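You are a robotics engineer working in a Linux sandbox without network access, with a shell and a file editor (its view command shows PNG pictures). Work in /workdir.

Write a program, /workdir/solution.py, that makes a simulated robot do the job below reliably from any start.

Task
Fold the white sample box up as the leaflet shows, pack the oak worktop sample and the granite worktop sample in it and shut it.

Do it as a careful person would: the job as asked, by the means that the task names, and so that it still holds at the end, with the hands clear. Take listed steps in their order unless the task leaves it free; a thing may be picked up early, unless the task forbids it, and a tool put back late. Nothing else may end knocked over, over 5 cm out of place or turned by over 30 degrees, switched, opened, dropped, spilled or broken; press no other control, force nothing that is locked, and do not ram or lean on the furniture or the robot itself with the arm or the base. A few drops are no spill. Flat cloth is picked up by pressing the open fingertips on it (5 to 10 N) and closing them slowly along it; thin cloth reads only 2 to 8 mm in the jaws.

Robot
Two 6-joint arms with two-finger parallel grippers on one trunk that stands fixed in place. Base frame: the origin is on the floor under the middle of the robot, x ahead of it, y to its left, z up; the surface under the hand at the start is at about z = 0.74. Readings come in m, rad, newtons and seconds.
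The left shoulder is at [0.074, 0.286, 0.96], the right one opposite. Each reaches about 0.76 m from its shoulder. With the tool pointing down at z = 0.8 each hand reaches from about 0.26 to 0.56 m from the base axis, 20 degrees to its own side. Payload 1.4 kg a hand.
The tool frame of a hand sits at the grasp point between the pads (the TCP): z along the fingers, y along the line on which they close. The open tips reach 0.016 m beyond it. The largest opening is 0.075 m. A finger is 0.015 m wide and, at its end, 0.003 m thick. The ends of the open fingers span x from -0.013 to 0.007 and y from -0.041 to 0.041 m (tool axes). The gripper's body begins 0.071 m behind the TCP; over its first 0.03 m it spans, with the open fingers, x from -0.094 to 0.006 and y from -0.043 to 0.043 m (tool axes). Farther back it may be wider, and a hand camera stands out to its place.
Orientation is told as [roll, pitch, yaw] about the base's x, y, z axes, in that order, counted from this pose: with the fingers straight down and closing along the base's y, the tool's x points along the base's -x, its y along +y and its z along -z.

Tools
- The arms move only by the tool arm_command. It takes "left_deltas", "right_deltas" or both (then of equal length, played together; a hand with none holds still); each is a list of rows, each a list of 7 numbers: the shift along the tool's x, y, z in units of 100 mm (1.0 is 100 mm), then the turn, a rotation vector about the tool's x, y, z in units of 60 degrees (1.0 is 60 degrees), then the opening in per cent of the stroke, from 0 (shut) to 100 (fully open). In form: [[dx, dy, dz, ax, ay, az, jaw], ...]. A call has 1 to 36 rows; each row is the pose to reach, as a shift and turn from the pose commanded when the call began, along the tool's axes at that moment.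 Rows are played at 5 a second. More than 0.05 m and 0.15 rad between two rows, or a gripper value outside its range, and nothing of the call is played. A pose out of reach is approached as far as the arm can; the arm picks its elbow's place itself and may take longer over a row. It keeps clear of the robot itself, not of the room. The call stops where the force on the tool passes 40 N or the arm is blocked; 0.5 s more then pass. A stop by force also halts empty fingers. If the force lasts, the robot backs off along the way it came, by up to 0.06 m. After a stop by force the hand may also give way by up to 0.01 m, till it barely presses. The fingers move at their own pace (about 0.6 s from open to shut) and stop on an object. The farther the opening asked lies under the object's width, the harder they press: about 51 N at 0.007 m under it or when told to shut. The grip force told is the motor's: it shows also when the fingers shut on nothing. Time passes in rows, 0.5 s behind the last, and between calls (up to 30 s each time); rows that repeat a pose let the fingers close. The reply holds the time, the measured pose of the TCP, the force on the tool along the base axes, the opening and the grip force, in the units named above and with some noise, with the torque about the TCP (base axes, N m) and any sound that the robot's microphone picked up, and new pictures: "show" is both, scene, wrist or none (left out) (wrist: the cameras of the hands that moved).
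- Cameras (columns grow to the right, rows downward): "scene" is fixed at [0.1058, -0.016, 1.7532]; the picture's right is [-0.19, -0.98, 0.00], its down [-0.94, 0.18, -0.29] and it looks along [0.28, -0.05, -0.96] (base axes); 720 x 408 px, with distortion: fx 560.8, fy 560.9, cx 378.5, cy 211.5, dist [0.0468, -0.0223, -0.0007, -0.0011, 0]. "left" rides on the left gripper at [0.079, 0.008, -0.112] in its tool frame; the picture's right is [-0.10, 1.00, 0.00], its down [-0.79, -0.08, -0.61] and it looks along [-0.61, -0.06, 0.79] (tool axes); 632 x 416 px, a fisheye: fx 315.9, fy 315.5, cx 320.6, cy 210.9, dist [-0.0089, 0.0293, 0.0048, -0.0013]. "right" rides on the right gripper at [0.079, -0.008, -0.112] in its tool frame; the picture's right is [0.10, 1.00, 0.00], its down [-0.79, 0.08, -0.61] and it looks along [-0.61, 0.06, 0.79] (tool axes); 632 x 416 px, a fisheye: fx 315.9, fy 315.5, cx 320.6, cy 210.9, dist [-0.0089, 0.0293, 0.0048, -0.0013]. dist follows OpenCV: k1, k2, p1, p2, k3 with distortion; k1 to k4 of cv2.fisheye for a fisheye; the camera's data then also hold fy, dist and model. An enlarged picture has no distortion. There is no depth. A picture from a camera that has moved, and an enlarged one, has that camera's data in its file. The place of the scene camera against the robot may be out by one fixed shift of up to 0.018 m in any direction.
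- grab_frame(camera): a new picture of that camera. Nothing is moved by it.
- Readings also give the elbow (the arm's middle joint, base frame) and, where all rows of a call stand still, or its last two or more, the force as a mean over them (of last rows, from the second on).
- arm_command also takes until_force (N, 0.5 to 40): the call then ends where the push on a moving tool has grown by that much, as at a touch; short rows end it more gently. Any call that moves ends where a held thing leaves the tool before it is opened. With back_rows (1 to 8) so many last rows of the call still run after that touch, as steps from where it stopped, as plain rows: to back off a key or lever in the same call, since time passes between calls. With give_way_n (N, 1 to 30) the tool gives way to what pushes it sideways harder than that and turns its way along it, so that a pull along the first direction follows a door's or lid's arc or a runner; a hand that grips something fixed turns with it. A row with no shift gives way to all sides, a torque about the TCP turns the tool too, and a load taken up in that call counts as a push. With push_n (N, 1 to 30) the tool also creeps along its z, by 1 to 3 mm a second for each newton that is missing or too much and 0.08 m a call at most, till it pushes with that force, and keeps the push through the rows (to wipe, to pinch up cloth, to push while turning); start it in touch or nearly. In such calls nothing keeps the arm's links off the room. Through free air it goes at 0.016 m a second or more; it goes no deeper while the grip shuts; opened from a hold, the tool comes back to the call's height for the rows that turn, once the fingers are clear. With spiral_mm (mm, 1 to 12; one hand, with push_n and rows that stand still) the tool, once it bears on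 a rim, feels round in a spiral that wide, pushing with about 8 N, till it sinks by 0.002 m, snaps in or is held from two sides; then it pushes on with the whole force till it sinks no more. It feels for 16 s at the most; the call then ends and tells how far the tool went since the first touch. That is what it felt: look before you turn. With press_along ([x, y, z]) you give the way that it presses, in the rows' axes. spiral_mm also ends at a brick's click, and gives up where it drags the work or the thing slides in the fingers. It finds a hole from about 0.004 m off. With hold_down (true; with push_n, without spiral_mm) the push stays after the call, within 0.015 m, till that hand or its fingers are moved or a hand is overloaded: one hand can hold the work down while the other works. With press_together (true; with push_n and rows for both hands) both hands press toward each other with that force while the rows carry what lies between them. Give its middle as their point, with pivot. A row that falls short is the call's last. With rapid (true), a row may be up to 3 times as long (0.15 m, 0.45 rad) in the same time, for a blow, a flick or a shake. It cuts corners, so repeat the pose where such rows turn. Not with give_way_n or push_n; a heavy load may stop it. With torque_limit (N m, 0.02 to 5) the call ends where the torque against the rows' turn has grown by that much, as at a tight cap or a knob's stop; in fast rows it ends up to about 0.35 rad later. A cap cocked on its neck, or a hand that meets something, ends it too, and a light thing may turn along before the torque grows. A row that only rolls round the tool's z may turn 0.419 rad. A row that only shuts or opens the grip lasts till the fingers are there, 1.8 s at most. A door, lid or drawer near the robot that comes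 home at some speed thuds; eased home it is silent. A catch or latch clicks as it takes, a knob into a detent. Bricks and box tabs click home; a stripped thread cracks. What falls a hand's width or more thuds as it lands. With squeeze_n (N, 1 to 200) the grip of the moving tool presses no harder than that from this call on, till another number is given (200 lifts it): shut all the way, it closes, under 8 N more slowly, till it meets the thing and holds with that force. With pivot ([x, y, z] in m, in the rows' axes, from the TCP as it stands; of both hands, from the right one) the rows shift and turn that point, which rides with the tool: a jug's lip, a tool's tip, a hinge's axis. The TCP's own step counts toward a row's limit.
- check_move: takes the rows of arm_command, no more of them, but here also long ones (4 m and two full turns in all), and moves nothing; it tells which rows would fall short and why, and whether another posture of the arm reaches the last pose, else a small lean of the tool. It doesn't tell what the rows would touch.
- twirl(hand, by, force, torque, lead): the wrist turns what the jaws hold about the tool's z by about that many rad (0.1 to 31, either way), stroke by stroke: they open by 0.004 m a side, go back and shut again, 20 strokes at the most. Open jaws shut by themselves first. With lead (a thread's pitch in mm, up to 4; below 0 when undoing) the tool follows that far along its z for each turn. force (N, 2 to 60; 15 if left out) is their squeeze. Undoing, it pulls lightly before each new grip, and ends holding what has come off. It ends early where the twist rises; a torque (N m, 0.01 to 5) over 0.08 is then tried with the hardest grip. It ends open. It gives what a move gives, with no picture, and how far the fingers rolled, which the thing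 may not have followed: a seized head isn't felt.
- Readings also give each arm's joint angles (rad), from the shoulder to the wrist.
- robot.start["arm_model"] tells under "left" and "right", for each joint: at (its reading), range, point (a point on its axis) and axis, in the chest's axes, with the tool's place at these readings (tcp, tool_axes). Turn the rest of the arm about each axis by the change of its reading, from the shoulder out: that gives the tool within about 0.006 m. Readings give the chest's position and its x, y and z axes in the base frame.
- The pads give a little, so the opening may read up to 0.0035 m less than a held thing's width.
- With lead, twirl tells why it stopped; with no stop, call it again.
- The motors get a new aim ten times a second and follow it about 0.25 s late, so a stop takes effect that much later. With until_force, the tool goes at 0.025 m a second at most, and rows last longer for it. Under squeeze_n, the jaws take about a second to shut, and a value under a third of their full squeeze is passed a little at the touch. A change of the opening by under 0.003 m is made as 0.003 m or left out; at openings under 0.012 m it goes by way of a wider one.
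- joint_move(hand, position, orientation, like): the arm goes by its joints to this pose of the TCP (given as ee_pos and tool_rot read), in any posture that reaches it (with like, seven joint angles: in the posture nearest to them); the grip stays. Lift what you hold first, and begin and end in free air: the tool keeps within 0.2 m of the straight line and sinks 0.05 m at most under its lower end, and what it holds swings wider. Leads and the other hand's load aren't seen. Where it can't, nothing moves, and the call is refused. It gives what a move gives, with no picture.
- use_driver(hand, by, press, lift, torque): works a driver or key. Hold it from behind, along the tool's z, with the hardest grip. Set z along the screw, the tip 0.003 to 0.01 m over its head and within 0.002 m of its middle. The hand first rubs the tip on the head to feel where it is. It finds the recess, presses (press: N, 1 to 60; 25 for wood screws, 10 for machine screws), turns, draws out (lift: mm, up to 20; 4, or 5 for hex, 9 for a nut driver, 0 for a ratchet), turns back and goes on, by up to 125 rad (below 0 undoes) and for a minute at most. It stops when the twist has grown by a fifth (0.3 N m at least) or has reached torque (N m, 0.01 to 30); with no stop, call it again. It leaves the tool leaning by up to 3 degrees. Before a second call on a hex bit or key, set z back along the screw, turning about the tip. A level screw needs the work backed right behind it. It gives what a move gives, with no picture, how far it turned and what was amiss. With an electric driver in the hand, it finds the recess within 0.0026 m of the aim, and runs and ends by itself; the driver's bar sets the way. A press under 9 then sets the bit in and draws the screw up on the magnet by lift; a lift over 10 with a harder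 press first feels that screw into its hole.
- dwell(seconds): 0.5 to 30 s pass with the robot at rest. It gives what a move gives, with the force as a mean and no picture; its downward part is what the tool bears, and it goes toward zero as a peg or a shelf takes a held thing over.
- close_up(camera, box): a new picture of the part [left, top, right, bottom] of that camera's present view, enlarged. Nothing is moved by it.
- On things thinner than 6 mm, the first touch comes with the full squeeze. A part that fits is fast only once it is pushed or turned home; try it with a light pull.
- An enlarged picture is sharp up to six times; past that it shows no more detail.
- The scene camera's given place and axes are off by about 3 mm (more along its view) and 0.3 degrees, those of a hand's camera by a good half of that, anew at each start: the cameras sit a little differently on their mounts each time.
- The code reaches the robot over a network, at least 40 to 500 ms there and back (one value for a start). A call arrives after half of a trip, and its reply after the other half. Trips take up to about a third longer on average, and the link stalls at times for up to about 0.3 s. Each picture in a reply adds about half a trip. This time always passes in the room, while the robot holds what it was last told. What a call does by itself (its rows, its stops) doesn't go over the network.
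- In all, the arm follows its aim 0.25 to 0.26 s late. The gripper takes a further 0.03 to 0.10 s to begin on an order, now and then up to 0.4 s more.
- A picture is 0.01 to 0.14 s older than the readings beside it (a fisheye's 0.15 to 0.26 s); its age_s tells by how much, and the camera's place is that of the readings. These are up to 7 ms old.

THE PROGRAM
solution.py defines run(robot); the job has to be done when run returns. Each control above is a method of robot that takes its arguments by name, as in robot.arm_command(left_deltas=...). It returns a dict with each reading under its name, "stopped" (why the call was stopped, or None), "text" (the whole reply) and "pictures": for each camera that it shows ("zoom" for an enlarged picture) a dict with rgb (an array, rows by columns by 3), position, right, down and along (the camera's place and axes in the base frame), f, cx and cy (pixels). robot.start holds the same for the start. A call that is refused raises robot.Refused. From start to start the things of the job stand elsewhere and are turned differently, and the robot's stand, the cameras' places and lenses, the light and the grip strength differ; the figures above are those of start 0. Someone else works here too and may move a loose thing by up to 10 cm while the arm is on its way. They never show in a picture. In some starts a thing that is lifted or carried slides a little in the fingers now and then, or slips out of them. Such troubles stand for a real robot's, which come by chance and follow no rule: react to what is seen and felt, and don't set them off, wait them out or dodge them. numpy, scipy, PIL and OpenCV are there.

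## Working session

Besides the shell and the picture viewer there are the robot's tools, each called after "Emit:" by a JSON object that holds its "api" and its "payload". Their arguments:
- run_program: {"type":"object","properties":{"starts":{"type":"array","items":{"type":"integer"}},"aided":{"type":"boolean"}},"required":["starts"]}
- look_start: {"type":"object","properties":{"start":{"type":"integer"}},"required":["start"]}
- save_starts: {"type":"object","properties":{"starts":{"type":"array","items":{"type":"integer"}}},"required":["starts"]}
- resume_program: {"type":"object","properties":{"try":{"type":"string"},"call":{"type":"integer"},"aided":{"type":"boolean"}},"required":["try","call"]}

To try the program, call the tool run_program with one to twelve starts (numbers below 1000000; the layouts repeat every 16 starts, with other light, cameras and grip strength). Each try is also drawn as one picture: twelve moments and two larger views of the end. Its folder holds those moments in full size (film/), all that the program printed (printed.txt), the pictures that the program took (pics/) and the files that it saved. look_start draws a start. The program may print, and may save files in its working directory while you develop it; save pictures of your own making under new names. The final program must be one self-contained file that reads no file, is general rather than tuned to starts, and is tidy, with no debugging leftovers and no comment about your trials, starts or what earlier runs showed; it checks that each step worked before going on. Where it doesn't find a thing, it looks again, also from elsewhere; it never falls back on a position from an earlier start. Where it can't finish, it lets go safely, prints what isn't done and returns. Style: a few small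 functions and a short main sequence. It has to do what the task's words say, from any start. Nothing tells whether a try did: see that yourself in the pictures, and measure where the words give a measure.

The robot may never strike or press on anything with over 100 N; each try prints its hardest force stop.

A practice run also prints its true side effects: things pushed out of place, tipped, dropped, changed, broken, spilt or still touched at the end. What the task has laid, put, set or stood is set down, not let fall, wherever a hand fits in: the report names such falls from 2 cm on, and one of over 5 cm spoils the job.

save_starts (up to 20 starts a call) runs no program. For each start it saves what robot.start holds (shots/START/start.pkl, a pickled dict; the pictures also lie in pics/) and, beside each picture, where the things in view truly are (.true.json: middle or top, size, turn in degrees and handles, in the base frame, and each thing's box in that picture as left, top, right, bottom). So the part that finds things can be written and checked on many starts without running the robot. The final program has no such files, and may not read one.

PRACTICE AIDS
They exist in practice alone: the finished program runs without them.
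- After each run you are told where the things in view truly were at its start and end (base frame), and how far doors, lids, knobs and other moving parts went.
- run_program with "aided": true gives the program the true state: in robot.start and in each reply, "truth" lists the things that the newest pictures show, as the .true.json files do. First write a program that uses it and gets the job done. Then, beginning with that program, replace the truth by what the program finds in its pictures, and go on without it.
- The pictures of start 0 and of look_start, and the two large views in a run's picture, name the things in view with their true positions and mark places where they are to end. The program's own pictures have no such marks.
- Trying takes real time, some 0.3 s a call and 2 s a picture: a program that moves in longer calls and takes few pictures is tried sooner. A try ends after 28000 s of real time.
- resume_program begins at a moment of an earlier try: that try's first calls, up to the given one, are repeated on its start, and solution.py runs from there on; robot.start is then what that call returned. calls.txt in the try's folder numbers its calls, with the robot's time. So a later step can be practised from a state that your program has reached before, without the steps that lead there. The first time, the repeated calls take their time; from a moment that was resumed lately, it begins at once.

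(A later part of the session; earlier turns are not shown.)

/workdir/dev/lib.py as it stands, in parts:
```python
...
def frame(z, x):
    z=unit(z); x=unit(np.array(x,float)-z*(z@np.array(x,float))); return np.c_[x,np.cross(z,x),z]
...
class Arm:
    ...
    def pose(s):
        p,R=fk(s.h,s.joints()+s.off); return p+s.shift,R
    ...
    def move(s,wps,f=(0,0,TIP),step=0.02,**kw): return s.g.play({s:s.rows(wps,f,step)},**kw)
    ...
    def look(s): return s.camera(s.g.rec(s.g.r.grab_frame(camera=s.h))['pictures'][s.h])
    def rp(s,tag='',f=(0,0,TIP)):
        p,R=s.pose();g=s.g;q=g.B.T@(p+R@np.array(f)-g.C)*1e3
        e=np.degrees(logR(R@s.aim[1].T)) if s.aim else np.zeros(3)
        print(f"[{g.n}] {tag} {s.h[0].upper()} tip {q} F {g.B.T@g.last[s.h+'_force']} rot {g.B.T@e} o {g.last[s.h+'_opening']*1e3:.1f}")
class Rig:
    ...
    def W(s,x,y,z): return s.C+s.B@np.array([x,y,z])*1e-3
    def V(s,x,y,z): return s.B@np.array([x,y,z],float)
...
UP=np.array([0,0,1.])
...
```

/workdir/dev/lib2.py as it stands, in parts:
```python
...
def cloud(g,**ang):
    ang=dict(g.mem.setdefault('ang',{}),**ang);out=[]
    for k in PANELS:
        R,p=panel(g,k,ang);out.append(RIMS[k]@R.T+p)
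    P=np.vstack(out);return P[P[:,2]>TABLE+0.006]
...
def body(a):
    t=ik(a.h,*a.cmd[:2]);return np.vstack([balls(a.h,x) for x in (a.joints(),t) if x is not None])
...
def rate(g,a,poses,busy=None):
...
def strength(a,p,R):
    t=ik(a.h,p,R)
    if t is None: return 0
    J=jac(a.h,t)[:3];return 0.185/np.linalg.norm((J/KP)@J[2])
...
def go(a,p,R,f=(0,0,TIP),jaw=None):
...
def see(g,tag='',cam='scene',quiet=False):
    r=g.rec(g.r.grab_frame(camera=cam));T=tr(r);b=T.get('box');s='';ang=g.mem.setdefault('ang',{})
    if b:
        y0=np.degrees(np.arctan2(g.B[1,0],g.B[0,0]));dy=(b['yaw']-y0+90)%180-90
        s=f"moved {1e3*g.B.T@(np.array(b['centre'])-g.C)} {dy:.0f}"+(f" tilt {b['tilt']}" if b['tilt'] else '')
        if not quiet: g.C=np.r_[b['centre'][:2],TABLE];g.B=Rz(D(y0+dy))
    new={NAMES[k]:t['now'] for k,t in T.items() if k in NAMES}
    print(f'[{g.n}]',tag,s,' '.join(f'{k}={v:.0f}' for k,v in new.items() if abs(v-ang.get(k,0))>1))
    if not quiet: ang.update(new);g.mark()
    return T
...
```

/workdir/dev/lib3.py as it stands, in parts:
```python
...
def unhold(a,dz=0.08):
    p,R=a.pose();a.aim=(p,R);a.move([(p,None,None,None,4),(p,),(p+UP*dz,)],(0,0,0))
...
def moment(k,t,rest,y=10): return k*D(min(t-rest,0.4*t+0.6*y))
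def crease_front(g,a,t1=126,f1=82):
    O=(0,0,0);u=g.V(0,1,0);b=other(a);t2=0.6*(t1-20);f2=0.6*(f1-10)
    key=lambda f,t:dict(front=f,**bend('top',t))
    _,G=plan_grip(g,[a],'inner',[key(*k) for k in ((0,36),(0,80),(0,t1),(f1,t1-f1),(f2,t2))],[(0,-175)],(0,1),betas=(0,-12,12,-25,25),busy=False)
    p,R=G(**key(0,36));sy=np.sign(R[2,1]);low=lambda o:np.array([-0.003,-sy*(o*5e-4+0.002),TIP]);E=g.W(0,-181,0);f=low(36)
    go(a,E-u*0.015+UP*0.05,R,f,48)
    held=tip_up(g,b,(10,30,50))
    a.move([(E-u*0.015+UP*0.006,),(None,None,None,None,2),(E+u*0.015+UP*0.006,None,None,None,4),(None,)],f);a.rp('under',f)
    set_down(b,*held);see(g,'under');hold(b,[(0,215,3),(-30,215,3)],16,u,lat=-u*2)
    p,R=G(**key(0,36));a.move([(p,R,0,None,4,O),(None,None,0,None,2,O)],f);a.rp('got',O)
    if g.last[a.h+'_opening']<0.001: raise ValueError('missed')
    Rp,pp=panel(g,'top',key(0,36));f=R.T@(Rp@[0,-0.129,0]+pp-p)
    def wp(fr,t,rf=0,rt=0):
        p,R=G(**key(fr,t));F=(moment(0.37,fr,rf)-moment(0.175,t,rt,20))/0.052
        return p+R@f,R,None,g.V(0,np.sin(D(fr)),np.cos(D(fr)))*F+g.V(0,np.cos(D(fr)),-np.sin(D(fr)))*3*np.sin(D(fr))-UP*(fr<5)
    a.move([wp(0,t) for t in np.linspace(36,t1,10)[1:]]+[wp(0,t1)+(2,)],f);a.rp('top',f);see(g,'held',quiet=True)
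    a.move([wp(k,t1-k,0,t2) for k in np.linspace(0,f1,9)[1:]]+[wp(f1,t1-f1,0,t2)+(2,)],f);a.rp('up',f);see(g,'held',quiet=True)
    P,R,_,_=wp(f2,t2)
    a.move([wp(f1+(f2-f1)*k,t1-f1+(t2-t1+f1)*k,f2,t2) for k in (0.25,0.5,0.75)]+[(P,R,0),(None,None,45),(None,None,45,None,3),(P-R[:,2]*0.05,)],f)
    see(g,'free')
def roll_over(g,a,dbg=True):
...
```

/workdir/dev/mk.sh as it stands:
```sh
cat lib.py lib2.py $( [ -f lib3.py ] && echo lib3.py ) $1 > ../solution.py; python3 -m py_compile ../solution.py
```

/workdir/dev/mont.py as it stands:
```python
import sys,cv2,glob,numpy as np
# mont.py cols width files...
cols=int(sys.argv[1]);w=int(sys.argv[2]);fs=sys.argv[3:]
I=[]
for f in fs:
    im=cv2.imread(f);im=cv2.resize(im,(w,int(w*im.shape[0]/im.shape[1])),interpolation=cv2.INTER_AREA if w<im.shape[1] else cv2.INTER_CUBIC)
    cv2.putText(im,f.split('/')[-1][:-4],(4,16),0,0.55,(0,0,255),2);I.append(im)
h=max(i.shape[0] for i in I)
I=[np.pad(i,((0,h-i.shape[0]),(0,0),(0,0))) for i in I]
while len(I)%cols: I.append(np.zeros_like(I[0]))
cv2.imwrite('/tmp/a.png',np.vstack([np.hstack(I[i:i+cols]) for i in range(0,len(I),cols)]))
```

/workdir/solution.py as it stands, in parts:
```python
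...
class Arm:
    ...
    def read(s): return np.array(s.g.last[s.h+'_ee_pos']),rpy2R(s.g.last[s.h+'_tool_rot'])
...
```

View /tmp/a.png

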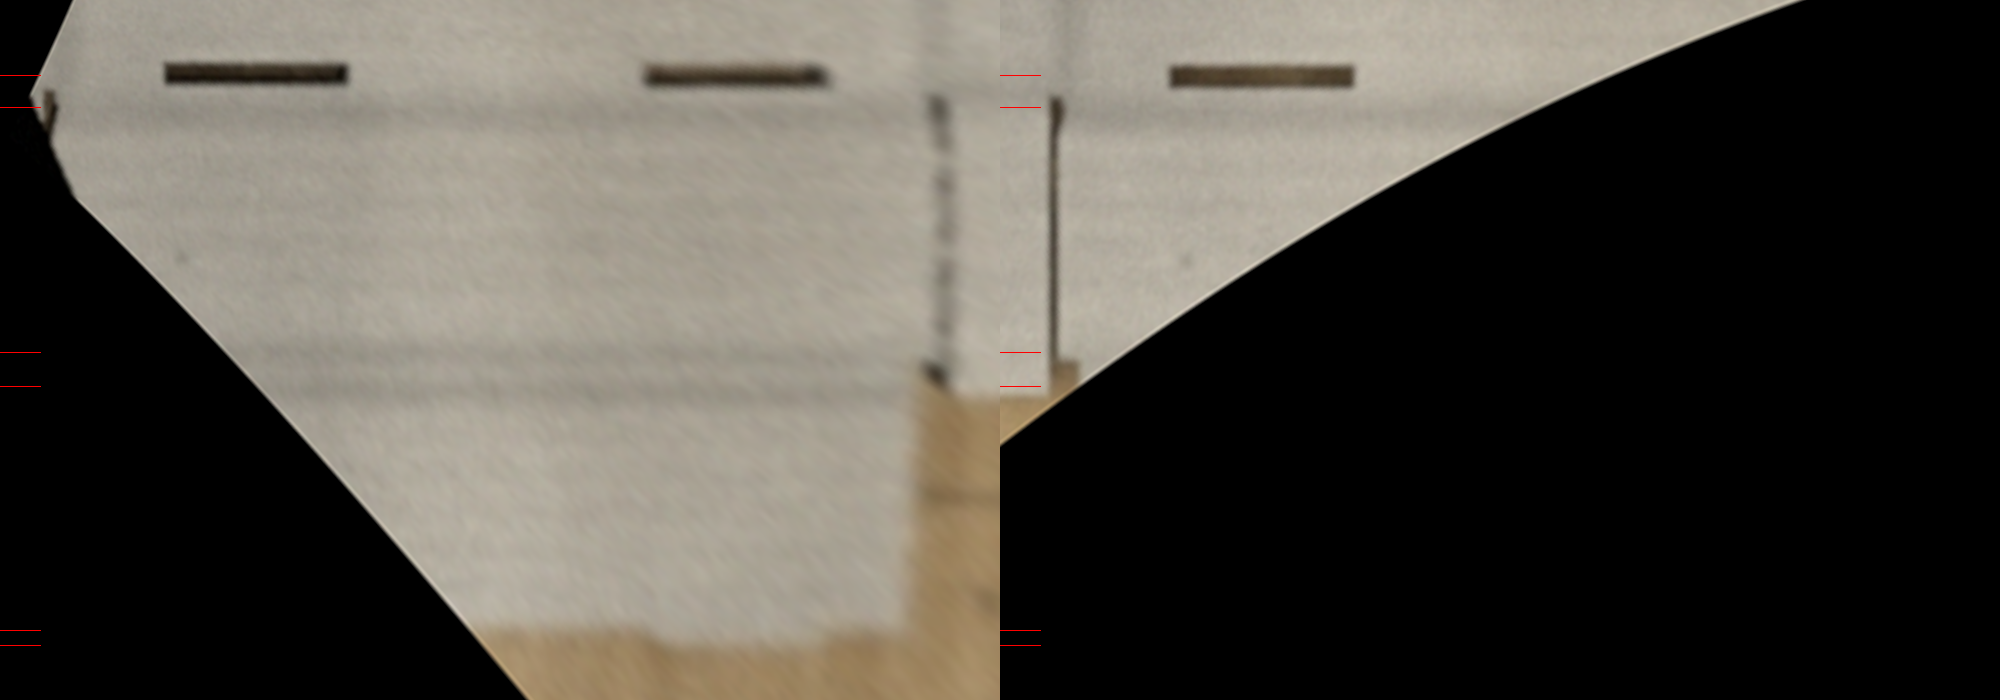

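```bash
cd /workdir/runs; for r in 04[5-9]* 05[0-4]*; do echo "== $r"; grep -E "top=|inner=|plan (top|inner)" $r/printed.txt | cut -c1-130 | head -12; done
```

```text
== 045_start8
== 046_start8
== 047_start8
 plan top d 15 to 46 right (0, 10, 1) m 0.47 c 25
[151] free moved [6.1 1.8 1. ] -2 top=1
 plan top d 15 to 47 right (0, 10, 1) m 0.45 c 25
[155] free moved [11.  5.  1.] -4 inner=1 top=4
 plan top d 15 to 51 right (0, 10, 1) m 0.36 c 25
[159] free moved [13.2 11.9  1. ] -3 inner=3 top=7
 plan top d 16 to 56 right (0, 10, 1) m 0.25 c 24
[163] free moved [8. 9. 1.] -2 top=10
 plan top d 16 to 61 right (0, 20, 1) m 0.42 c 21
[167] free moved [ 0.2 -1.   2. ] 0 inner=6 top=14
 plan top d 18 to 68 right (0, 20, 1) m 0.41 c 21
[171] free moved [ 0.2 -1.   2. ] 0 inner=8 top=17
== 048_start8
[157]  moved [13.5 14.5  2. ] -3 inner=-1 top=3
== 049_start8
 plan top d 20 to 49 right (0, 10, 1) m 0.46 c 25
[151] free moved [4.2 5.9 1. ] -2 top=4 inner=-1
 plan top d 21 to 51 right (0, 10, 1) m 0.42 c 25
[155] free moved [5. 4. 1.] -2 top=7
 plan top d 15 to 52 right (0, 10, 1) m 0.39 c 25
[159] free moved [12.5 14.4  1. ] -4 top=10
 plan top d 15 to 55 right (0, 10, 1) m 0.27 c 25
[163] free moved [8.3 6.9 1. ] -3 top=13
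 plan inner right ((0, -177), -25, 1) m -0.30 c -9000
ValueError: no plan inner
== 050_start8
[154] under moved [-2.7  8.1  4. ] 0 tilt 1 inner=2 top=2 front=2
[158]  moved [ 1.1  4.  28. ] 1 tilt 14 lid=10 inner=6 top=6 front=10 back=4
[162]  moved [ 0.9 26.  77. ] 1 tilt 38 lid=35 top=1 back=2
== 051_start8
[154] under moved [-1.7  8.1  3. ] 0 tilt 1 inner=2 top=2 front=3
[158]  moved [0.1 2.  1. ] 0 inner=8 top=9 front=43
[160]  moved [0.1 2.  1. ] 0 top=5 front=90 inner=4 lfe=90 rfe=90
[162]  moved [0.1 2.  1. ] 1 top=40 inner=10 front=105 lfe=149 ls=69 rfe=150 rs=70
[164]  moved [0.1 3.  1. ] 1 top=65 inner=9 front=110 lfe=157 ls=62 rfe=157 rs=62
[166]  moved [0.1 3.  1. ] 1 top=59 inner=7 front=126 lfe=156 ls=40 rfe=156 rs=40 lbe=-3 rbe=-3
[168]  moved [0.1 3.  1. ] 1 top=108 front=122 inner=-8 ls=42 lfe=170 rfe=170 rs=42 lbe=-4 rbe=-4
[170] free moved [0.1 3.  1. ] 1 top=60 front=117 lfe=149 ls=49 rfe=149 rs=49 lbe=-5
== 052_start8
 plan inner right ((0, -175), -25, -1) m 0.46 c 22
== 053_start8
 plan inner right ((0, -175), -25, -1) m 0.46 c 22
[153] under moved [0. 0. 4.] 0 tilt 2 inner=2 top=2 front=3
[158] held moved [0. 0. 1.] 0 inner=115 front=-0 top=11
[160] held moved [ 1. -0.  1.] 0 inner=35 top=0 front=91 lfe=99 rfe=97
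[162] free moved [ 1. -0.  1.] 0 inner=58 top=0 front=46
[168]  moved [0. 0. 1.] 0 top=3 inner=71 front=71
[170]  moved [0. 0. 1.] 0 top=7 inner=105 front=91 lfe=91 rfe=91
[172]  moved [0. 0. 1.] 0 top=14 inner=112 front=91 lfe=91 rfe=91
[174]  moved [0. 1. 1.] 0 top=14 inner=117 front=91 lfe=91 rfe=91
[176]  moved [0.1 2.  1. ] 0 top=22 inner=120 front=90 lfe=90 rfe=90 ls=85 rs=85
[178] free moved [0.1 2.  1. ] 0 top=30 inner=120 front=90 lfe=90 rfe=90 ls=86 rs=86
== 054_start8
[165]  moved [0. 0. 1.] 0 top=6 inner=90 front=76 rfe=87
[167]  moved [-1.  0.  1.] 0 top=9 inner=112 front=90 lfe=90 rfe=90
[169]  moved [ 1.5 15.   1. ] 1 top=10 inner=119 front=90 lfe=90 rfe=90
[171]  moved [ 3.8 22.9  1. ] 0 top=18 inner=124 front=90 lfe=90 rfe=90 ls=85 rs=85
[173]  moved [ 3.8 22.9  1. ] 0 top=22 inner=128 front=90 lfe=90 rfe=90 ls=86 rs=86
[175]  moved [ 3.8 22.9  2. ] 0 top=25 inner=128 front=90 lfe=90 rfe=90 ls=87 rs=87
[177]  moved [ 3.8 22.9  2. ] 0 top=27 inner=128 front=90 lfe=90 rfe=90 ls=87 rs=87
[179] free moved [ 3.8 22.9  2. ] 0 inner=76 top=12 front=52
```

```bash
cd /workdir/dev; python3 - <<'E'
s=open('lib3.py').read()
s=s.replace("def crease_front(g,a,t1=126,f1=82):","def crease_front(g,a,t1=96,f1=82,t3=44):")
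s=s.replace("((0,36),(0,80),(0,t1),(f1,t1-f1),(f2,t2))","((0,36),(0,80),(0,t1),(f1,t3),(f2,t2))")
s=s.replace("[wp(k,t1-k,0,t2) for k in np.linspace(0,f1,9)[1:]]+[wp(f1,t1-f1,0,t2)+(2,)]","[wp(k*f1,t1+k*(t3-t1),0,t2) for k in np.linspace(0,1,9)[1:]]+[wp(f1,t3,0,t2)+(2,)]")
s=s.replace("t1-f1+(t2-t1+f1)*k","t3+(t2-t3)*k")
open('lib3.py','w').write(s)
E
cat > g1.py <<'E'
FROM=('044_start8',145)
def main(g,W,V,L,R):
    unhold(L);crease_front(g,R);roll_over(g,R)
E
sh mk.sh g1.py; cat ../runs/053_start8/solution.py | tail -5
```

```text
FROM=('044_start8',145)
def main(g,W,V,L,R):
    unhold(L);crease_front(g,R)
    roll_over(g,R)
    unhold(L);park(R);g.zoom(W(0,-70,0),0.1)
```

Emit:
{"api": "resume_program", "payload": {"try": "044_start8", "call": 145, "aided": true}}

```text
start 8: the program ran to its end; ended at 373 s after 34 calls; force stops 0; side effects: sample box lid is still touched; picture: runs/057_start8/film.png
truly, at the start (base frame, m): white sample box middle [0.435, -0.031, 0.741], turned 4.0 degrees; oak worktop sample middle [0.518, 0.355, 0.75], turned 154.0 degrees; white sample box inside top [0.435, -0.03, 0.743], turned 4.0 degrees; granite worktop sample middle [0.533, -0.407, 0.75], turned 36.0 degrees; white sample box left lid wing middle [0.321, 0.162, 0.741], turned to 0.0 degrees (shut 90.0, open 0.0); white sample box left front ear middle [0.331, -0.141, 0.741], turned to -0.0 degrees (shut 90.0, open 0.0); white sample box lid middle [0.421, 0.165, 0.741], turned to 0.0 degrees (shut 90.0, open 0.0); white sample box lid flap middle [0.415, 0.257, 0.741], turned to 0.0 degrees (shut 90.0, open 0.0); white sample box inner wall middle [0.446, -0.188, 0.741], turned to 0.0 degrees (shut 90.0, open 0.0); white sample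 box wall top middle [0.444, -0.16, 0.741], turned to -0.0 degrees (shut 90.0, open 0.0); white sample box left back ear middle [0.317, 0.061, 0.741], turned to 0.0 degrees (shut 90.0, open 0.0); white sample box back wall middle [0.428, 0.07, 0.741], turned to -0.0 degrees (shut 90.0, open 0.0); white sample box front wall middle [0.442, -0.132, 0.741], turned to -0.0 degrees (shut 90.0, open 0.0); white sample box left side middle [0.324, -0.039, 0.741], turned to 0.0 degrees (shut 90.0, open 0.0); white sample box right lid wing middle [0.521, 0.176, 0.741], turned to 0.0 degrees (shut 90.0, open 0.0); white sample box right back ear middle [0.539, 0.077, 0.741], turned to 0.0 degrees (shut 90.0, open 0.0)
truly, at the end (base frame, m): white sample box middle [0.406, -0.035, 0.741], turned 2.0 degrees; oak worktop sample middle [0.518, 0.355, 0.75], turned 154.0 degrees; white sample box inside top [0.406, -0.034, 0.743], turned 2.0 degrees; granite worktop sample middle [0.533, -0.407, 0.75], turned 36.0 degrees; white sample box lid middle [0.399, 0.162, 0.741], turned to 0.0 degrees (shut 90.0, open 0.0); white sample box inner wall middle [0.409, -0.131, 0.805], turned to 75.0 degrees (shut 90.0, open 0.0); white sample box lid flap middle [0.395, 0.253, 0.741], turned to 0.1 degrees (shut 90.0, open 0.0); white sample box wall top middle [0.409, -0.144, 0.783], turned to 1.5 degrees (shut 90.0, open 0.0); white sample box left lid wing middle [0.298, 0.161, 0.742], turned to 0.1 degrees (shut 90.0, open 0.0); white sample box right lid wing middle [0.499, 0.168, 0.742], turned to 0.1 degrees (shut 90.0, open 0.0); white sample box front wall middle [0.409, -0.127, 0.761], turned to 52.2 degrees (shut 90.0, open 0.0); white sample box back wall middle [0.402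, 0.066, 0.741], turned to -0.0 degrees (shut 90.0, open 0.0); white sample box left front ear middle [0.348, -0.112, 0.769], turned to 87.2 degrees (shut 90.0, open 0.0); white sample box right front ear middle [0.469, -0.109, 0.769], turned to 85.8 degrees (shut 90.0, open 0.0); white sample box left back ear middle [0.31, 0.062, 0.766], turned to -6.5 degrees (shut 90.0, open 0.0); white sample box right back ear middle [0.494, 0.068, 0.766], turned to -5.1 degrees (shut 90.0, open 0.0)
truly, parts that move: white sample box left lid wing turns from 90 (shut) to 0 (open) degrees: 0 at the start, 0 to 0.1 on the way, 0.1 at the end; white sample box left front ear turns from 90 (shut) to 0 (open) degrees: -0 at the start, -0 to 107.1 on the way, 87.2 at the end; white sample box lid turns from 90 (shut) to 0 (open) degrees: 0 at the start, 0 to 0.6 on the way, 0 at the end; white sample box lid flap turns from 90 (shut) to 0 (open) degrees: 0 at the start, 0 to 0.1 on the way, 0.1 at the end; white sample box inner wall turns from 90 (shut) to 0 (open) degrees: 0 at the start, 0 to 136.1 on the way, 75 at the end; white sample box wall top turns from 90 (shut) to 0 (open) degrees: -0 at the start, -0 to 12.7 on the way, 1.5 at the end; white sample box left back ear turns from 90 (shut) to 0 (open) degrees: 0 at the start, -6.5 to 0 on the way, -6.5 at the end; white sample box back wall turns from 90 (shut) to 0 (open) degrees: -0 at the start, -0.4 to 1 on the way, -0 at the end
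 plan inner right ((0, -175), -25, -1) m 0.46 c 30
 plan ls left ((-127, 10), 0, -1) m 0.46 c 62
[151] under R tip [  -2.7 -167.7    3.3] F [ 0.2 -0.3 -2.5] rot [-0.1  0.6 -0.3] o 36.1
[153] under moved [-1.  0.  4.] 0 tilt 1 inner=2 top=2 ls=83 front=3
 plan hold left (0, 0, 15, 0) m 0.65 c 66
[156] got R tip [  -3.8 -164.3   29.3] F [-3.4 -0.8  2.6] rot [0.7 0.7 0.3] o 2.7
[157] top R tip [  -4.3 -131.8   -1. ] F [-1.8 -2.7  0.9] rot [-0.   0.8 -0.3] o 2.7
[158] held moved [0. 0. 1.] 0 inner=80 top=12
[159] up R tip [ -2.6 -72.9  52.3] F [-4.2 -7.5  3.7] rot [2.2 0.5 0.3] o 2.8
[160] held moved [0. 0. 1.] 0 inner=33 front=91 lfe=94 rfe=94
[162] free moved [0. 0. 1.] 0 inner=40 top=0 front=46
[(57, 42), (45, 37), (34, 33), (28, 28), (21, 24), (14, 20), (5, 15), (-4, 11)]
 plan fork right (0, -1) m 0.47 c 56
[164] want [ -0.  -83.6  27.5] R tip [ -1.7 -82.8  28. ] F [-0.5 -1.3  4.2] rot [ 0.2  0.3 -0.1] o 41.9
[165]  moved [0. 0. 1.] 0 top=6 front=88 inner=59 lfe=89 rfe=89
[166] want [  0.  -78.   28.4] R tip [ -0.6 -74.6  37.2] F [-0.1 -5.   4.6] rot [ 2.4  0.9 -0.2] o 28.3
[167]  moved [0. 0. 1.] 0 top=12 inner=86 front=92 lfe=107 rfe=105 rs=82
[168] want [  0.  -78.   28.4] R tip [ -0.1 -72.8  44.6] F [-1.1 -5.8 12.6] rot [2.4 0.7 0.1] o 23.0
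[169]  moved [0. 0. 1.] 0 top=2 inner=99 front=92 lfe=104 rfe=103
[170] want [  0.  -78.   28.4] R tip [  0.4 -70.9  51.1] F [-3.1 -4.9 14.8] rot [2.8 0.3 0.1] o 16.9
[171]  moved [1. 1. 1.] 0 top=4 inner=101 front=92 lfe=104 rfe=102 ls=84
[172] shut R tip [  0.4 -71.4  51.6] F [ 2.9 -3.4 13.5] rot [ 2.7 -0.   0.1] o 12.0
[]
[173]  moved [1. 1. 1.] 0 top=2 inner=106 front=91 lfe=102 rfe=100 ls=85 rs=84
[174] shut R tip [  0.  -72.2  50.5] F [ 0.8 -5.1 22.6] rot [2.3 0.1 0.1] o 10.6
[]
[175]  moved [1. 1. 1.] 0 inner=110 front=91 lfe=101 rfe=99 ls=86 rs=85
[176] shut R tip [ -0.1 -75.2  49.8] F [-2.2 -6.1 27.6] rot [ 1.2 -0.   0.2] o 4.9
[]
[177]  moved [1. 1. 1.] 0 top=4 inner=136 front=91 lfe=90 rfe=90 ls=88 rs=87
[179] free moved [1. 1. 1.] 0 inner=75 top=2 front=52
```

```bash
cd /workdir/dev; cat > g1.py <<'E'
FROM=('055_start8',177)
def snd(r): print([l[:200] for l in r['text'].split('\n') if 'sound' in l.lower() or 'click' in l.lower() or 'heard' in l.lower()],[k for k in r if 'sound' in k])
def main(g,W,V,L,R):
    a=R;u=V(0,1,0);O=(0,0,TIP);p,Q=a.pose();a.aim=(p,Q);P=p+Q@O
    def st(a,tag,r):
        a.rp(tag);snd(r);see(g,quiet=True)
    st(R,'relax',a.move([(P,Q,0,-UP*3,3),(P,Q,0,-UP*3,4)],squeeze_n=10))
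    unhold(L);see(g,quiet=True)
    E=W(-45,-80,53);z=-u*np.sin(D(62))-UP*np.cos(D(62))
    pts=cloud(g,front=90,top=90,inner=90)
    for sx in(1,-1):
        Rl=frame(z,V(sx,0,0));print(sx,rate(g,L,[(E-z*TIP,Rl,pts)],body(R)),strength(L,E-z*TIP,Rl))
    Rl=frame(z,V(-1,0,0))
    go(L,E+u*0.04+UP*0.035,Rl,O,0)
    L.move([(E+UP*0.015,),(None,),(E-UP*0.003,None,None,None,3),(None,)]);L.rp('touch');L.look()
    for F in(6,12,18,24):
        st(L,F,L.move([(E,None,None,-UP*F,3),(E,None,None,-UP*F,2)]))
    unhold(L,0.03)
    p,R_=a.pose();a.aim=(p,R_)
    a.move([(p,R_,0,None,3),(p,R_,40),(p,R_,40,None,2),(p+UP*0.08,)],(0,0,0));see(g,'free')
E
sh mk.sh g1.py
```

```text
(no output)
```

Emit:
{"api": "resume_program", "payload": {"try": "055_start8", "call": 177, "aided": true}}

```text
start 8: the program ran to its end; ended at 396 s after 18 calls; force stops 0; side effects: none; picture: runs/058_start8/film.png
truly, at the start (base frame, m): white sample box middle [0.435, -0.031, 0.741], turned 4.0 degrees; oak worktop sample middle [0.518, 0.355, 0.75], turned 154.0 degrees; white sample box inside top [0.435, -0.03, 0.743], turned 4.0 degrees; granite worktop sample middle [0.533, -0.407, 0.75], turned 36.0 degrees; white sample box left lid wing middle [0.321, 0.162, 0.741], turned to 0.0 degrees (shut 90.0, open 0.0); white sample box left front ear middle [0.331, -0.141, 0.741], turned to -0.0 degrees (shut 90.0, open 0.0); white sample box lid middle [0.421, 0.165, 0.741], turned to 0.0 degrees (shut 90.0, open 0.0); white sample box lid flap middle [0.415, 0.257, 0.741], turned to 0.0 degrees (shut 90.0, open 0.0); white sample box inner wall middle [0.446, -0.188, 0.741], turned to 0.0 degrees (shut 90.0, open 0.0); white sample box wall top middle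 [0.444, -0.16, 0.741], turned to -0.0 degrees (shut 90.0, open 0.0); white sample box left back ear middle [0.317, 0.061, 0.741], turned to 0.0 degrees (shut 90.0, open 0.0); white sample box back wall middle [0.428, 0.07, 0.741], turned to -0.0 degrees (shut 90.0, open 0.0); white sample box front wall middle [0.442, -0.132, 0.741], turned to -0.0 degrees (shut 90.0, open 0.0); white sample box left side middle [0.324, -0.039, 0.741], turned to 0.0 degrees (shut 90.0, open 0.0); white sample box right lid wing middle [0.521, 0.176, 0.741], turned to 0.0 degrees (shut 90.0, open 0.0); white sample box right back ear middle [0.539, 0.077, 0.741], turned to 0.0 degrees (shut 90.0, open 0.0)
truly, at the end (base frame, m): white sample box middle [0.406, -0.036, 0.741], turned 2.0 degrees; oak worktop sample middle [0.518, 0.355, 0.75], turned 154.0 degrees; white sample box inside top [0.406, -0.035, 0.743], turned 2.0 degrees; granite worktop sample middle [0.533, -0.407, 0.75], turned 36.0 degrees; white sample box left front ear middle [0.348, -0.113, 0.769], turned to 87.3 degrees (shut 90.0, open 0.0); white sample box inner wall middle [0.408, -0.121, 0.796], turned to 73.0 degrees (shut 90.0, open 0.0); white sample box wall top middle [0.409, -0.143, 0.784], turned to 33.4 degrees (shut 90.0, open 0.0); white sample box front wall middle [0.409, -0.128, 0.761], turned to 52.0 degrees (shut 90.0, open 0.0); white sample box left side middle [0.317, -0.039, 0.766], turned to 84.4 degrees (shut 90.0, open 0.0); white sample box right side middle [0.495, -0.034, 0.766], turned to 83.4 degrees (shut 90.0, open 0.0); white sample box left back ear middle [0.311, 0.061, 0.766], turned to -6.5 degrees (shut 90.0, open 0.0); white sample box back wall middle [0.403, 0.065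, 0.742], turned to 0.1 degrees (shut 90.0, open 0.0); white sample box right back ear middle [0.494, 0.067, 0.766], turned to -5.1 degrees (shut 90.0, open 0.0); white sample box lid middle [0.4, 0.161, 0.742], turned to -0.1 degrees (shut 90.0, open 0.0); white sample box left lid wing middle [0.299, 0.161, 0.742], turned to 0.1 degrees (shut 90.0, open 0.0); leaflet middle [0.683, -0.026, 0.873], turned -88.0 degrees
truly, parts that move: white sample box left lid wing turns from 90 (shut) to 0 (open) degrees: 0 at the start, 0 to 0.1 on the way, 0.1 at the end; white sample box left front ear turns from 90 (shut) to 0 (open) degrees: -0 at the start, -0 to 90 on the way, 87.3 at the end; white sample box lid turns from 90 (shut) to 0 (open) degrees: 0 at the start, -0.1 to 1.7 on the way, -0.1 at the end; white sample box lid flap turns from 90 (shut) to 0 (open) degrees: 0 at the start, 0 to 0.1 on the way, 0.1 at the end; white sample box inner wall turns from 90 (shut) to 0 (open) degrees: 0 at the start, 0 to 123 on the way, 73 at the end; white sample box wall top turns from 90 (shut) to 0 (open) degrees: -0 at the start, -0 to 59.9 on the way, 33.4 at the end; white sample box left back ear turns from 90 (shut) to 0 (open) degrees: 0 at the start, -6.5 to 0 on the way, -6.5 at the end; white sample box back wall turns from 90 (shut) to 0 (open) degrees: -0 at the start, -2.2 to 0.1 on the way, 0.1 at the end
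[178] relax R tip [ -3.2 -74.   33.9] F [2.6 1.4 6.4] rot [-0.1 -0.1 -0.2] o 9.0
[] []
[179]  moved [0. 0. 2.] 0 top=56 inner=121 front=90 lfe=90 rfe=90 ls=88 rs=88
[181]  moved [0. 0. 2.] 0 top=56 inner=121 front=90 lfe=90 rfe=90 ls=88 rs=88
1 (np.float64(0.07531226964936932), np.float64(0.0022033496426069887)) 19.642522554264872
-1 (np.float64(0.6508535047995353), np.float64(-0.0028958916208871614)) 28.754148530146526
[183] touch L tip [-43.5 -82.5  57.1] F [-2.4  3.1  2.7] rot [-0.8 -0.5 -0.1] o 0.0
[185] 6 L tip [-41.8 -80.7  55.2] F [ 2.1 -2.   4.1] rot [-0.4 -1.1  0.3] o 0.0
[] []
[186]  moved [0. 0. 2.] 0 top=57 inner=120 front=90 lfe=90 ls=88 rs=88
[187] 12 L tip [-43.  -81.   52.4] F [-2.3  1.4 13.2] rot [0.6 0.1 0.4] o 0.0
[] []
[188]  moved [0. 0. 2.] 0 top=58 inner=120 front=90 lfe=90 ls=88 rs=88
[189] 18 L tip [-43.9 -78.   49.1] F [ 1.  -2.  16.8] rot [ 0.6 -0.   0.9] o 0.0
[] []
[190]  moved [0. 0. 2.] 0 top=58 inner=120 front=90 lfe=90 ls=88 rs=88
STOPPED stopped in row 5 (left hand): the arm was blocked; the commanded pose 
[191] 24 L tip [-47.1 -82.1  59.1] F [ 1.4 -0.3  2. ] rot [0. 0. 0.] o 0.0
[] []
[192]  moved [-1.1 -2.   2. ] 0 top=60 inner=119 front=90 lfe=90 ls=88 rs=88
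[195] free moved [-1.  0.  1.] 0 inner=73 top=33 front=52
```

```bash
cd /workdir; ls runs/058_start8/pics | tr '\n' ' '; python3 dev/mont.py 1 1264 runs/058_start8/pics/*_left.png
```

```text
227_scene.json 227_scene.png 229_scene.json 229_scene.png 231_scene.json 231_scene.png 234_left.json 234_left.png 236_scene.json 236_scene.png 238_scene.json 238_scene.png 240_scene.json 240_scene.png 242_scene.json 242_scene.png 245_scene.json 245_scene.png 
```

View /tmp/a.png

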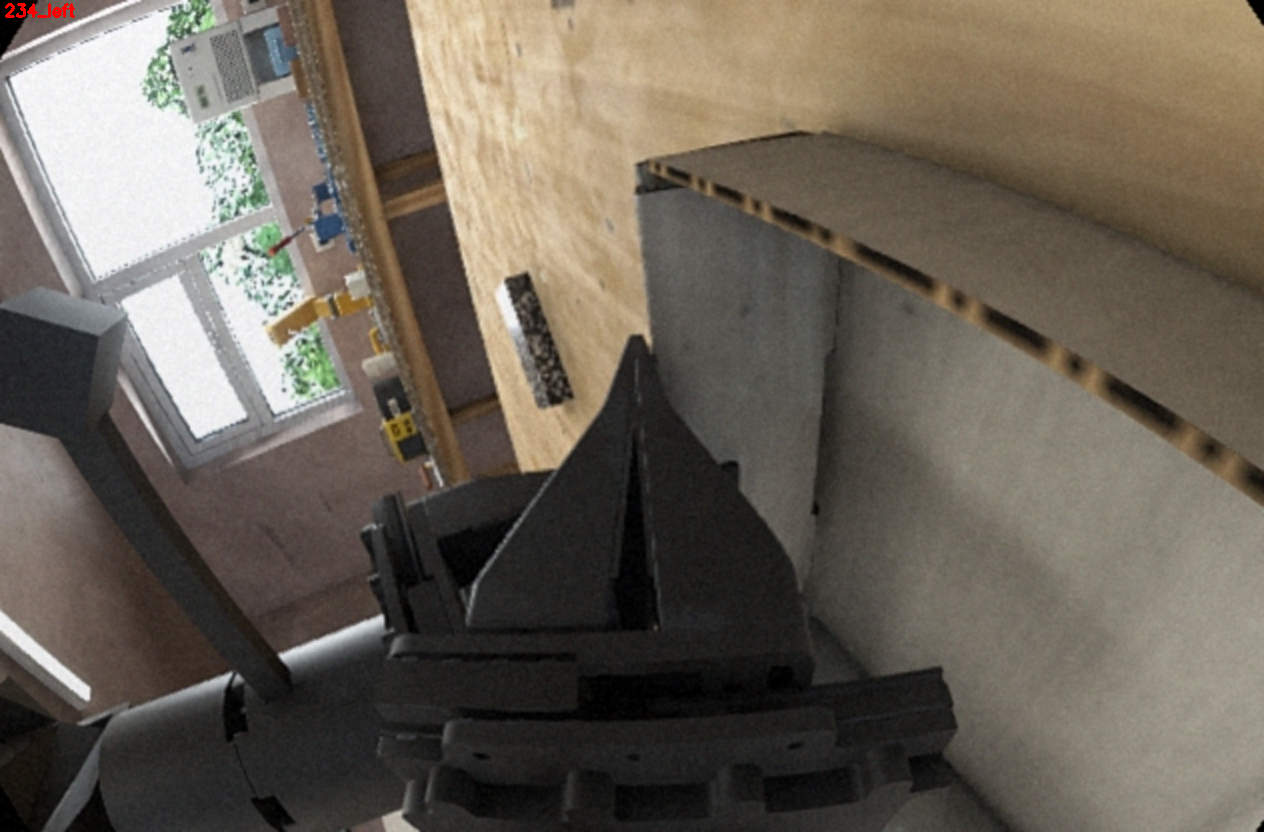

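```bash
cd /workdir; python3 - <<'E'
import cv2,numpy as np
im=cv2.imread('runs/058_start8/pics/234_left.png')[110:310,370:450].astype('f4')
im=np.clip((im-40)*2.4,0,255).astype('u1');im=cv2.resize(im,None,fx=6,fy=6,interpolation=cv2.INTER_CUBIC)
cv2.imwrite('/tmp/a.png',cv2.rotate(im,cv2.ROTATE_90_CLOCKWISE))
E
```

```text
(no output)
```

View /tmp/a.png

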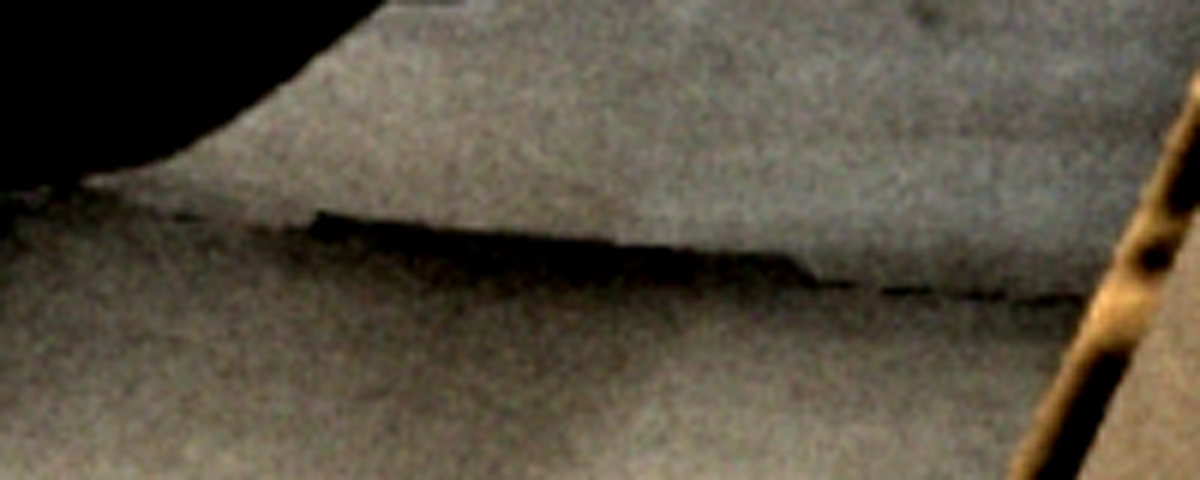

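```bash
cd /workdir/dev; sed -i "s/f'{k}={v:.0f}' for k,v in new.items() if abs(v-ang.get(k,0))>1/f'{k}={v:.1f}' for k,v in new.items() if abs(v-ang.get(k,0))>1/" lib2.py; cat > g1.py <<'E'
FROM=('056_start8',189)
def snd(r): print([l[:200] for l in r['text'].split('\n') if 'sound' in l.lower() or 'click' in l.lower() or 'heard' in l.lower()],[k for k in r if 'sound' in k])
def main(g,W,V,L,R):
    a=R;u=V(0,1,0);O=(0,0,TIP);p,Q=a.pose();a.aim=(p,Q);P=p+Q@O
    def st(tag,r):
        a.rp(tag);snd(r);see(g,quiet=True)
    P=P+UP*0.008
    st('relax',a.move([(P,Q,0,-UP*3,3),(P,Q,0,-UP*3,2)]))
    st('sq35',a.move([(None,Q,0,-UP*3,6)],squeeze_n=35))
    st('sq200',a.move([(None,Q,0,-UP*3,6)],squeeze_n=200))
    st('down',a.move([(None,Q,0,-UP*18,6)],squeeze_n=200))
    p,R=a.pose();a.aim=(p,R)
    a.move([(p,R,0,None,3),(p,R,40),(p,R,40,None,2),(p+UP*0.08,)],(0,0,0));see(g,'free')
E
sh mk.sh g1.py
```

```text
(no output)
```

Emit:
{"api": "resume_program", "payload": {"try": "056_start8", "call": 189, "aided": true}}

```text
start 8: the program ran to its end; ended at 395 s after 10 calls; force stops 0; side effects: sample box lid is still touched; picture: runs/059_start8/film.png
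truly, at the start (base frame, m): white sample box middle [0.435, -0.031, 0.741], turned 4.0 degrees; oak worktop sample middle [0.518, 0.355, 0.75], turned 154.0 degrees; white sample box inside top [0.435, -0.03, 0.743], turned 4.0 degrees; granite worktop sample middle [0.533, -0.407, 0.75], turned 36.0 degrees; white sample box left lid wing middle [0.321, 0.162, 0.741], turned to 0.0 degrees (shut 90.0, open 0.0); white sample box left front ear middle [0.331, -0.141, 0.741], turned to -0.0 degrees (shut 90.0, open 0.0); white sample box lid middle [0.421, 0.165, 0.741], turned to 0.0 degrees (shut 90.0, open 0.0); white sample box lid flap middle [0.415, 0.257, 0.741], turned to 0.0 degrees (shut 90.0, open 0.0); white sample box inner wall middle [0.446, -0.188, 0.741], turned to 0.0 degrees (shut 90.0, open 0.0); white sample box wall top middle [0.444, -0.16, 0.741], turned to -0.0 degrees (shut 90.0, open 0.0); white sample box left back ear middle [0.317, 0.061, 0.741], turned to 0.0 degrees (shut 90.0, open 0.0); white sample box back wall middle [0.428, 0.07, 0.741], turned to -0.0 degrees (shut 90.0, open 0.0); white sample box front wall middle [0.442, -0.132, 0.741], turned to -0.0 degrees (shut 90.0, open 0.0); white sample box left side middle [0.324, -0.039, 0.741], turned to 0.0 degrees (shut 90.0, open 0.0); white sample box right lid wing middle [0.521, 0.176, 0.741], turned to 0.0 degrees (shut 90.0, open 0.0); white sample box right back ear middle [0.539, 0.077, 0.741], turned to 0.0 degrees (shut 90.0, open 0.0)
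truly, at the end (base frame, m): white sample box middle [0.407, -0.036, 0.742], turned 2.0 degrees; oak worktop sample middle [0.518, 0.355, 0.75], turned 154.0 degrees; white sample box inside top [0.406, -0.035, 0.743], turned 2.0 degrees; granite worktop sample middle [0.533, -0.407, 0.75], turned 36.0 degrees; white sample box lid middle [0.399, 0.161, 0.741], turned to 0.3 degrees (shut 90.0, open 0.0); white sample box inner wall middle [0.41, -0.121, 0.796], turned to 72.9 degrees (shut 90.0, open 0.0); white sample box wall top middle [0.411, -0.143, 0.784], turned to 32.5 degrees (shut 90.0, open 0.0); white sample box lid flap middle [0.396, 0.252, 0.741], turned to 0.1 degrees (shut 90.0, open 0.0); white sample box front wall middle [0.41, -0.128, 0.761], turned to 52.0 degrees (shut 90.0, open 0.0); white sample box left front ear middle [0.35, -0.113, 0.769], turned to 87.2 degrees (shut 90.0, open 0.0); white sample box right front ear middle [0.47, -0.109, 0.769], turned to 85.8 degrees (shut 90.0, open 0.0); white sample box left lid wing middle [0.298, 0.16, 0.742], turned to 0.1 degrees (shut 90.0, open 0.0); white sample box right lid wing middle [0.5, 0.168, 0.742], turned to 0.1 degrees (shut 90.0, open 0.0); white sample box back wall middle [0.403, 0.065, 0.742], turned to -0.4 degrees (shut 90.0, open 0.0); white sample box left side middle [0.318, -0.04, 0.766], turned to 84.4 degrees (shut 90.0, open 0.0); white sample box right side middle [0.496, -0.033, 0.766], turned to 83.4 degrees (shut 90.0, open 0.0)
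truly, parts that move: white sample box left lid wing turns from 90 (shut) to 0 (open) degrees: 0 at the start, 0 to 0.1 on the way, 0.1 at the end; white sample box left front ear turns from 90 (shut) to 0 (open) degrees: -0 at the start, -0 to 90 on the way, 87.2 at the end; white sample box lid turns from 90 (shut) to 0 (open) degrees: 0 at the start, 0 to 2.1 on the way, 0.3 at the end; white sample box lid flap turns from 90 (shut) to 0 (open) degrees: 0 at the start, 0 to 0.1 on the way, 0.1 at the end; white sample box inner wall turns from 90 (shut) to 0 (open) degrees: 0 at the start, 0 to 123 on the way, 72.9 at the end; white sample box wall top turns from 90 (shut) to 0 (open) degrees: -0 at the start, -0 to 59.5 on the way, 32.5 at the end; white sample box left back ear turns from 90 (shut) to 0 (open) degrees: 0 at the start, 0 to 0 on the way, 0 at the end; white sample box back wall turns from 90 (shut) to 0 (open) degrees: -0 at the start, -2.8 to -0 on the way, -0.4 at the end
[190] relax R tip [ -2.7 -74.7   2.9] F [ 3.9  2.2 -1.9] rot [ 0.3  0.  -0.1] o 8.7
[] []
[191]  moved [0. 0. 2.] 0 front=90.5 inner=120.0 top=59.4 lfe=90.0 rfe=90.0 ls=87.9 rs=87.9
[192] sq35 R tip [ -3.7 -73.6   2.6] F [ 0.6 -0.  -1.1] rot [0.2 0.  0.1] o 8.7
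[] []
[193]  moved [0. 0. 2.] 0 front=90.5 inner=120.0 top=59.4 lfe=90.0 rfe=90.0 ls=87.9 rs=87.9
[194] sq200 R tip [ -3.1 -75.    2.9] F [-0.3 -0.6 -1.3] rot [ 0.2  0.1 -0.1] o 8.7
[] []
[195]  moved [0. 0. 2.] 0 front=90.5 inner=120.0 top=59.4 lfe=90.0 rfe=90.0 ls=87.9 rs=87.9
[196] down R tip [ -4.  -74.    0.8] F [ 5.2  2.  12.8] rot [ 0.1 -0.1  0.2] o 8.7
[] []
[197]  moved [-1.  0.  1.] 0 front=90.5 inner=119.9 top=59.5 lfe=90.0 rfe=90.0 ls=87.9 rs=87.9
[199] free moved [0. 0. 2.] 0 inner=73.0 top=32.5 front=52.0
```

```bash
cd /workdir/dev; cat > g1.py <<'E'
FROM=('056_start8',189)
def snd(r):
    s=[l[:200] for l in r['text'].split('\n') if 'sound' in l.lower() or 'click' in l.lower() or 'heard' in l.lower()]
    if s: print(s,[k for k in r if 'sound' in k])
def main(g,W,V,L,R):
    a=R;u=V(0,1,0);O=(0,0,TIP);p,Q=a.pose();a.aim=(p,Q);P=p+Q@O
    def st(a,tag,r):
        a.rp(tag);snd(r);see(g,quiet=True)
    a.move([(P,Q,0,None,3),(P,Q,19,None,3),(P+UP*0.014,Q,19,None,3),(None,)])
    st(R,'grip',a.move([(None,Q,0,-UP*2,8)],squeeze_n=12))
    unhold(L)
    E=W(-58,-82,53);z=-u*np.sin(D(69))-UP*np.cos(D(69))
    Rl=frame(z,V(-1,0,0))
    go(L,E+u*0.05+UP*0.035,Rl,O,0)
    L.move([(E+u*0.03+UP*0.015,),(E+UP*0.015,),(None,),(E-UP*0.003,None,None,None,3),(None,)]);L.rp('touch');L.look()
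    for F in(5,10,15,20):
        st(L,F,L.move([(E,None,None,-UP*F,3),(E,None,None,-UP*F,2)]))
    p,Q=L.pose();L.aim=(p,Q);L.move([(p,Q,None,None,4),(p+UP*0.01,),(p+UP*0.02+u*0.06,)],(0,0,0))
    p,R_=a.pose();a.aim=(p,R_)
    a.move([(p,R_,0,None,3),(p,R_,40),(p,R_,40,None,2),(p+UP*0.08,)],(0,0,0));see(g,'free')
E
sh mk.sh g1.py
```

```text
(no output)
```

Emit:
{"api": "resume_program", "payload": {"try": "056_start8", "call": 189, "aided": true}}

```text
start 8: the program ran to its end; ended at 414 s after 18 calls; force stops 0; side effects: sample box is still touched; sample box front is still touched; sample box inner is still touched; picture: runs/060_start8/film.png
truly, at the start (base frame, m): white sample box middle [0.435, -0.031, 0.741], turned 4.0 degrees; oak worktop sample middle [0.518, 0.355, 0.75], turned 154.0 degrees; white sample box inside top [0.435, -0.03, 0.743], turned 4.0 degrees; granite worktop sample middle [0.533, -0.407, 0.75], turned 36.0 degrees; white sample box left lid wing middle [0.321, 0.162, 0.741], turned to 0.0 degrees (shut 90.0, open 0.0); white sample box left front ear middle [0.331, -0.141, 0.741], turned to -0.0 degrees (shut 90.0, open 0.0); white sample box lid middle [0.421, 0.165, 0.741], turned to 0.0 degrees (shut 90.0, open 0.0); white sample box lid flap middle [0.415, 0.257, 0.741], turned to 0.0 degrees (shut 90.0, open 0.0); white sample box inner wall middle [0.446, -0.188, 0.741], turned to 0.0 degrees (shut 90.0, open 0.0); white sample box wall top middle [0.444, -0.16, 0.741], turned to -0.0 degrees (shut 90.0, open 0.0); white sample box left back ear middle [0.317, 0.061, 0.741], turned to 0.0 degrees (shut 90.0, open 0.0); white sample box back wall middle [0.428, 0.07, 0.741], turned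 to -0.0 degrees (shut 90.0, open 0.0); white sample box front wall middle [0.442, -0.132, 0.741], turned to -0.0 degrees (shut 90.0, open 0.0); white sample box left side middle [0.324, -0.039, 0.741], turned to 0.0 degrees (shut 90.0, open 0.0); white sample box right lid wing middle [0.521, 0.176, 0.741], turned to 0.0 degrees (shut 90.0, open 0.0); white sample box right back ear middle [0.539, 0.077, 0.741], turned to 0.0 degrees (shut 90.0, open 0.0)
truly, at the end (base frame, m): white sample box middle [0.405, -0.054, 0.807], turned 2.0 degrees; oak worktop sample middle [0.518, 0.355, 0.75], turned 154.0 degrees; white sample box inside top [0.405, -0.052, 0.808], turned 2.0 degrees; granite worktop sample middle [0.533, -0.407, 0.75], turned 36.0 degrees; white sample box inner wall middle [0.404, -0.109, 0.85], turned to 108.0 degrees (shut 90.0, open 0.0); white sample box front wall middle [0.405, -0.126, 0.845], turned to 88.2 degrees (shut 90.0, open 0.0); white sample box wall top middle [0.403, -0.12, 0.871], turned to 44.1 degrees (shut 90.0, open 0.0); white sample box left side middle [0.316, -0.054, 0.823], turned to 87.8 degrees (shut 90.0, open 0.0); white sample box left front ear middle [0.347, -0.125, 0.84], turned to 89.4 degrees (shut 90.0, open 0.0); white sample box left back ear middle [0.31, 0.045, 0.805], turned to -6.5 degrees (shut 90.0, open 0.0); white sample box back wall middle [0.403, 0.045, 0.789], turned to -1.1 degrees (shut 90.0, open 0.0); white sample box right side middle [0.49, -0.046, 0.839], turned to 87.8 degrees (shut 90.0, open 0.0); white sample box right back ear middle [0.49, 0.053, 0.821], turned to -5.1 degrees (shut 90.0, open 0.0); white sample box left lid wing middle [0.3, 0.138, 0.761], turned to 0.6 degrees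 (shut 90.0, open 0.0); white sample box lid middle [0.4, 0.139, 0.77], turned to -0.6 degrees (shut 90.0, open 0.0); white sample box right lid wing middle [0.501, 0.147, 0.778], turned to 0.1 degrees (shut 90.0, open 0.0)
truly, parts that move: white sample box left lid wing turns from 90 (shut) to 0 (open) degrees: 0 at the start, 0 to 0.6 on the way, 0.6 at the end; white sample box left front ear turns from 90 (shut) to 0 (open) degrees: -0 at the start, -0 to 90 on the way, 89.4 at the end; white sample box lid turns from 90 (shut) to 0 (open) degrees: 0 at the start, -0.6 to 2.6 on the way, -0.6 at the end; white sample box lid flap turns from 90 (shut) to 0 (open) degrees: 0 at the start, 0 to 0.1 on the way, 0.1 at the end; white sample box inner wall turns from 90 (shut) to 0 (open) degrees: 0 at the start, 0 to 120.8 on the way, 108 at the end; white sample box wall top turns from 90 (shut) to 0 (open) degrees: -0 at the start, -0 to 61.1 on the way, 44.1 at the end; white sample box left back ear turns from 90 (shut) to 0 (open) degrees: 0 at the start, -6.5 to 0 on the way, -6.5 at the end; white sample box back wall turns from 90 (shut) to 0 (open) degrees: -0 at the start, -1.2 to 0.9 on the way, -1.1 at the end
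[191] grip R tip [ -3.5 -73.5   8.9] F [1.1 1.2 0.4] rot [ 0.  -0.5  0.5] o 9.2
[192]  moved [0. 0. 5.] 0 tilt 2 front=90.5 inner=120.1 lid=2.1 top=59.3 lfe=90.0 rfe=90.0 ls=87.9 rs=87.9
[195] touch L tip [-56.1 -86.4  61.7] F [-2.1  3.2  4.1] rot [-1.7 -1.  -0.7] o 0.0
[197] 5 L tip [-53.8 -83.6  58.1] F [ 1.6 -2.6  3.1] rot [-0.8 -1.3 -0. ] o 0.0
[198]  moved [ 3.9 -4.1  6. ] 0 tilt 3 front=90.5 inner=118.9 top=60.5 lfe=90.0 ls=88.0 rs=88.0
[199] 10 L tip [-56.3 -84.1  55.9] F [-0.1 -0.4 11.6] rot [-0.6 -1.2  0.3] o 0.0
[200]  moved [ 2.9 -3.1  6. ] 0 tilt 3 front=90.5 inner=118.9 top=60.6 lfe=90.0 ls=88.0 rs=88.0
[201] 15 L tip [-54.4 -82.7  53.6] F [-1.7  0.2 15.7] rot [-0.1 -1.   0.1] o 0.0
[202]  moved [ 3.9 -4.1  5. ] 0 tilt 2 front=90.5 inner=118.7 top=60.8 lfe=90.0 ls=88.0 rs=88.0
[203] 20 L tip [-57.7 -81.8  50.5] F [ 0.2 -1.4 17.3] rot [ 0.2 -1.   0.2] o 0.0
[204]  moved [ 3.9 -4.1  5. ] 0 tilt 2 front=90.5 inner=118.4 top=61.1 lfe=90.0 ls=88.0 rs=88.0
[207] free moved [ -2.6 -17.9  67. ] 0 tilt 11 inner=108.0 front=88.2 top=44.1 ls=87.8 lfe=89.4 back=-1.1 rs=87.8
```

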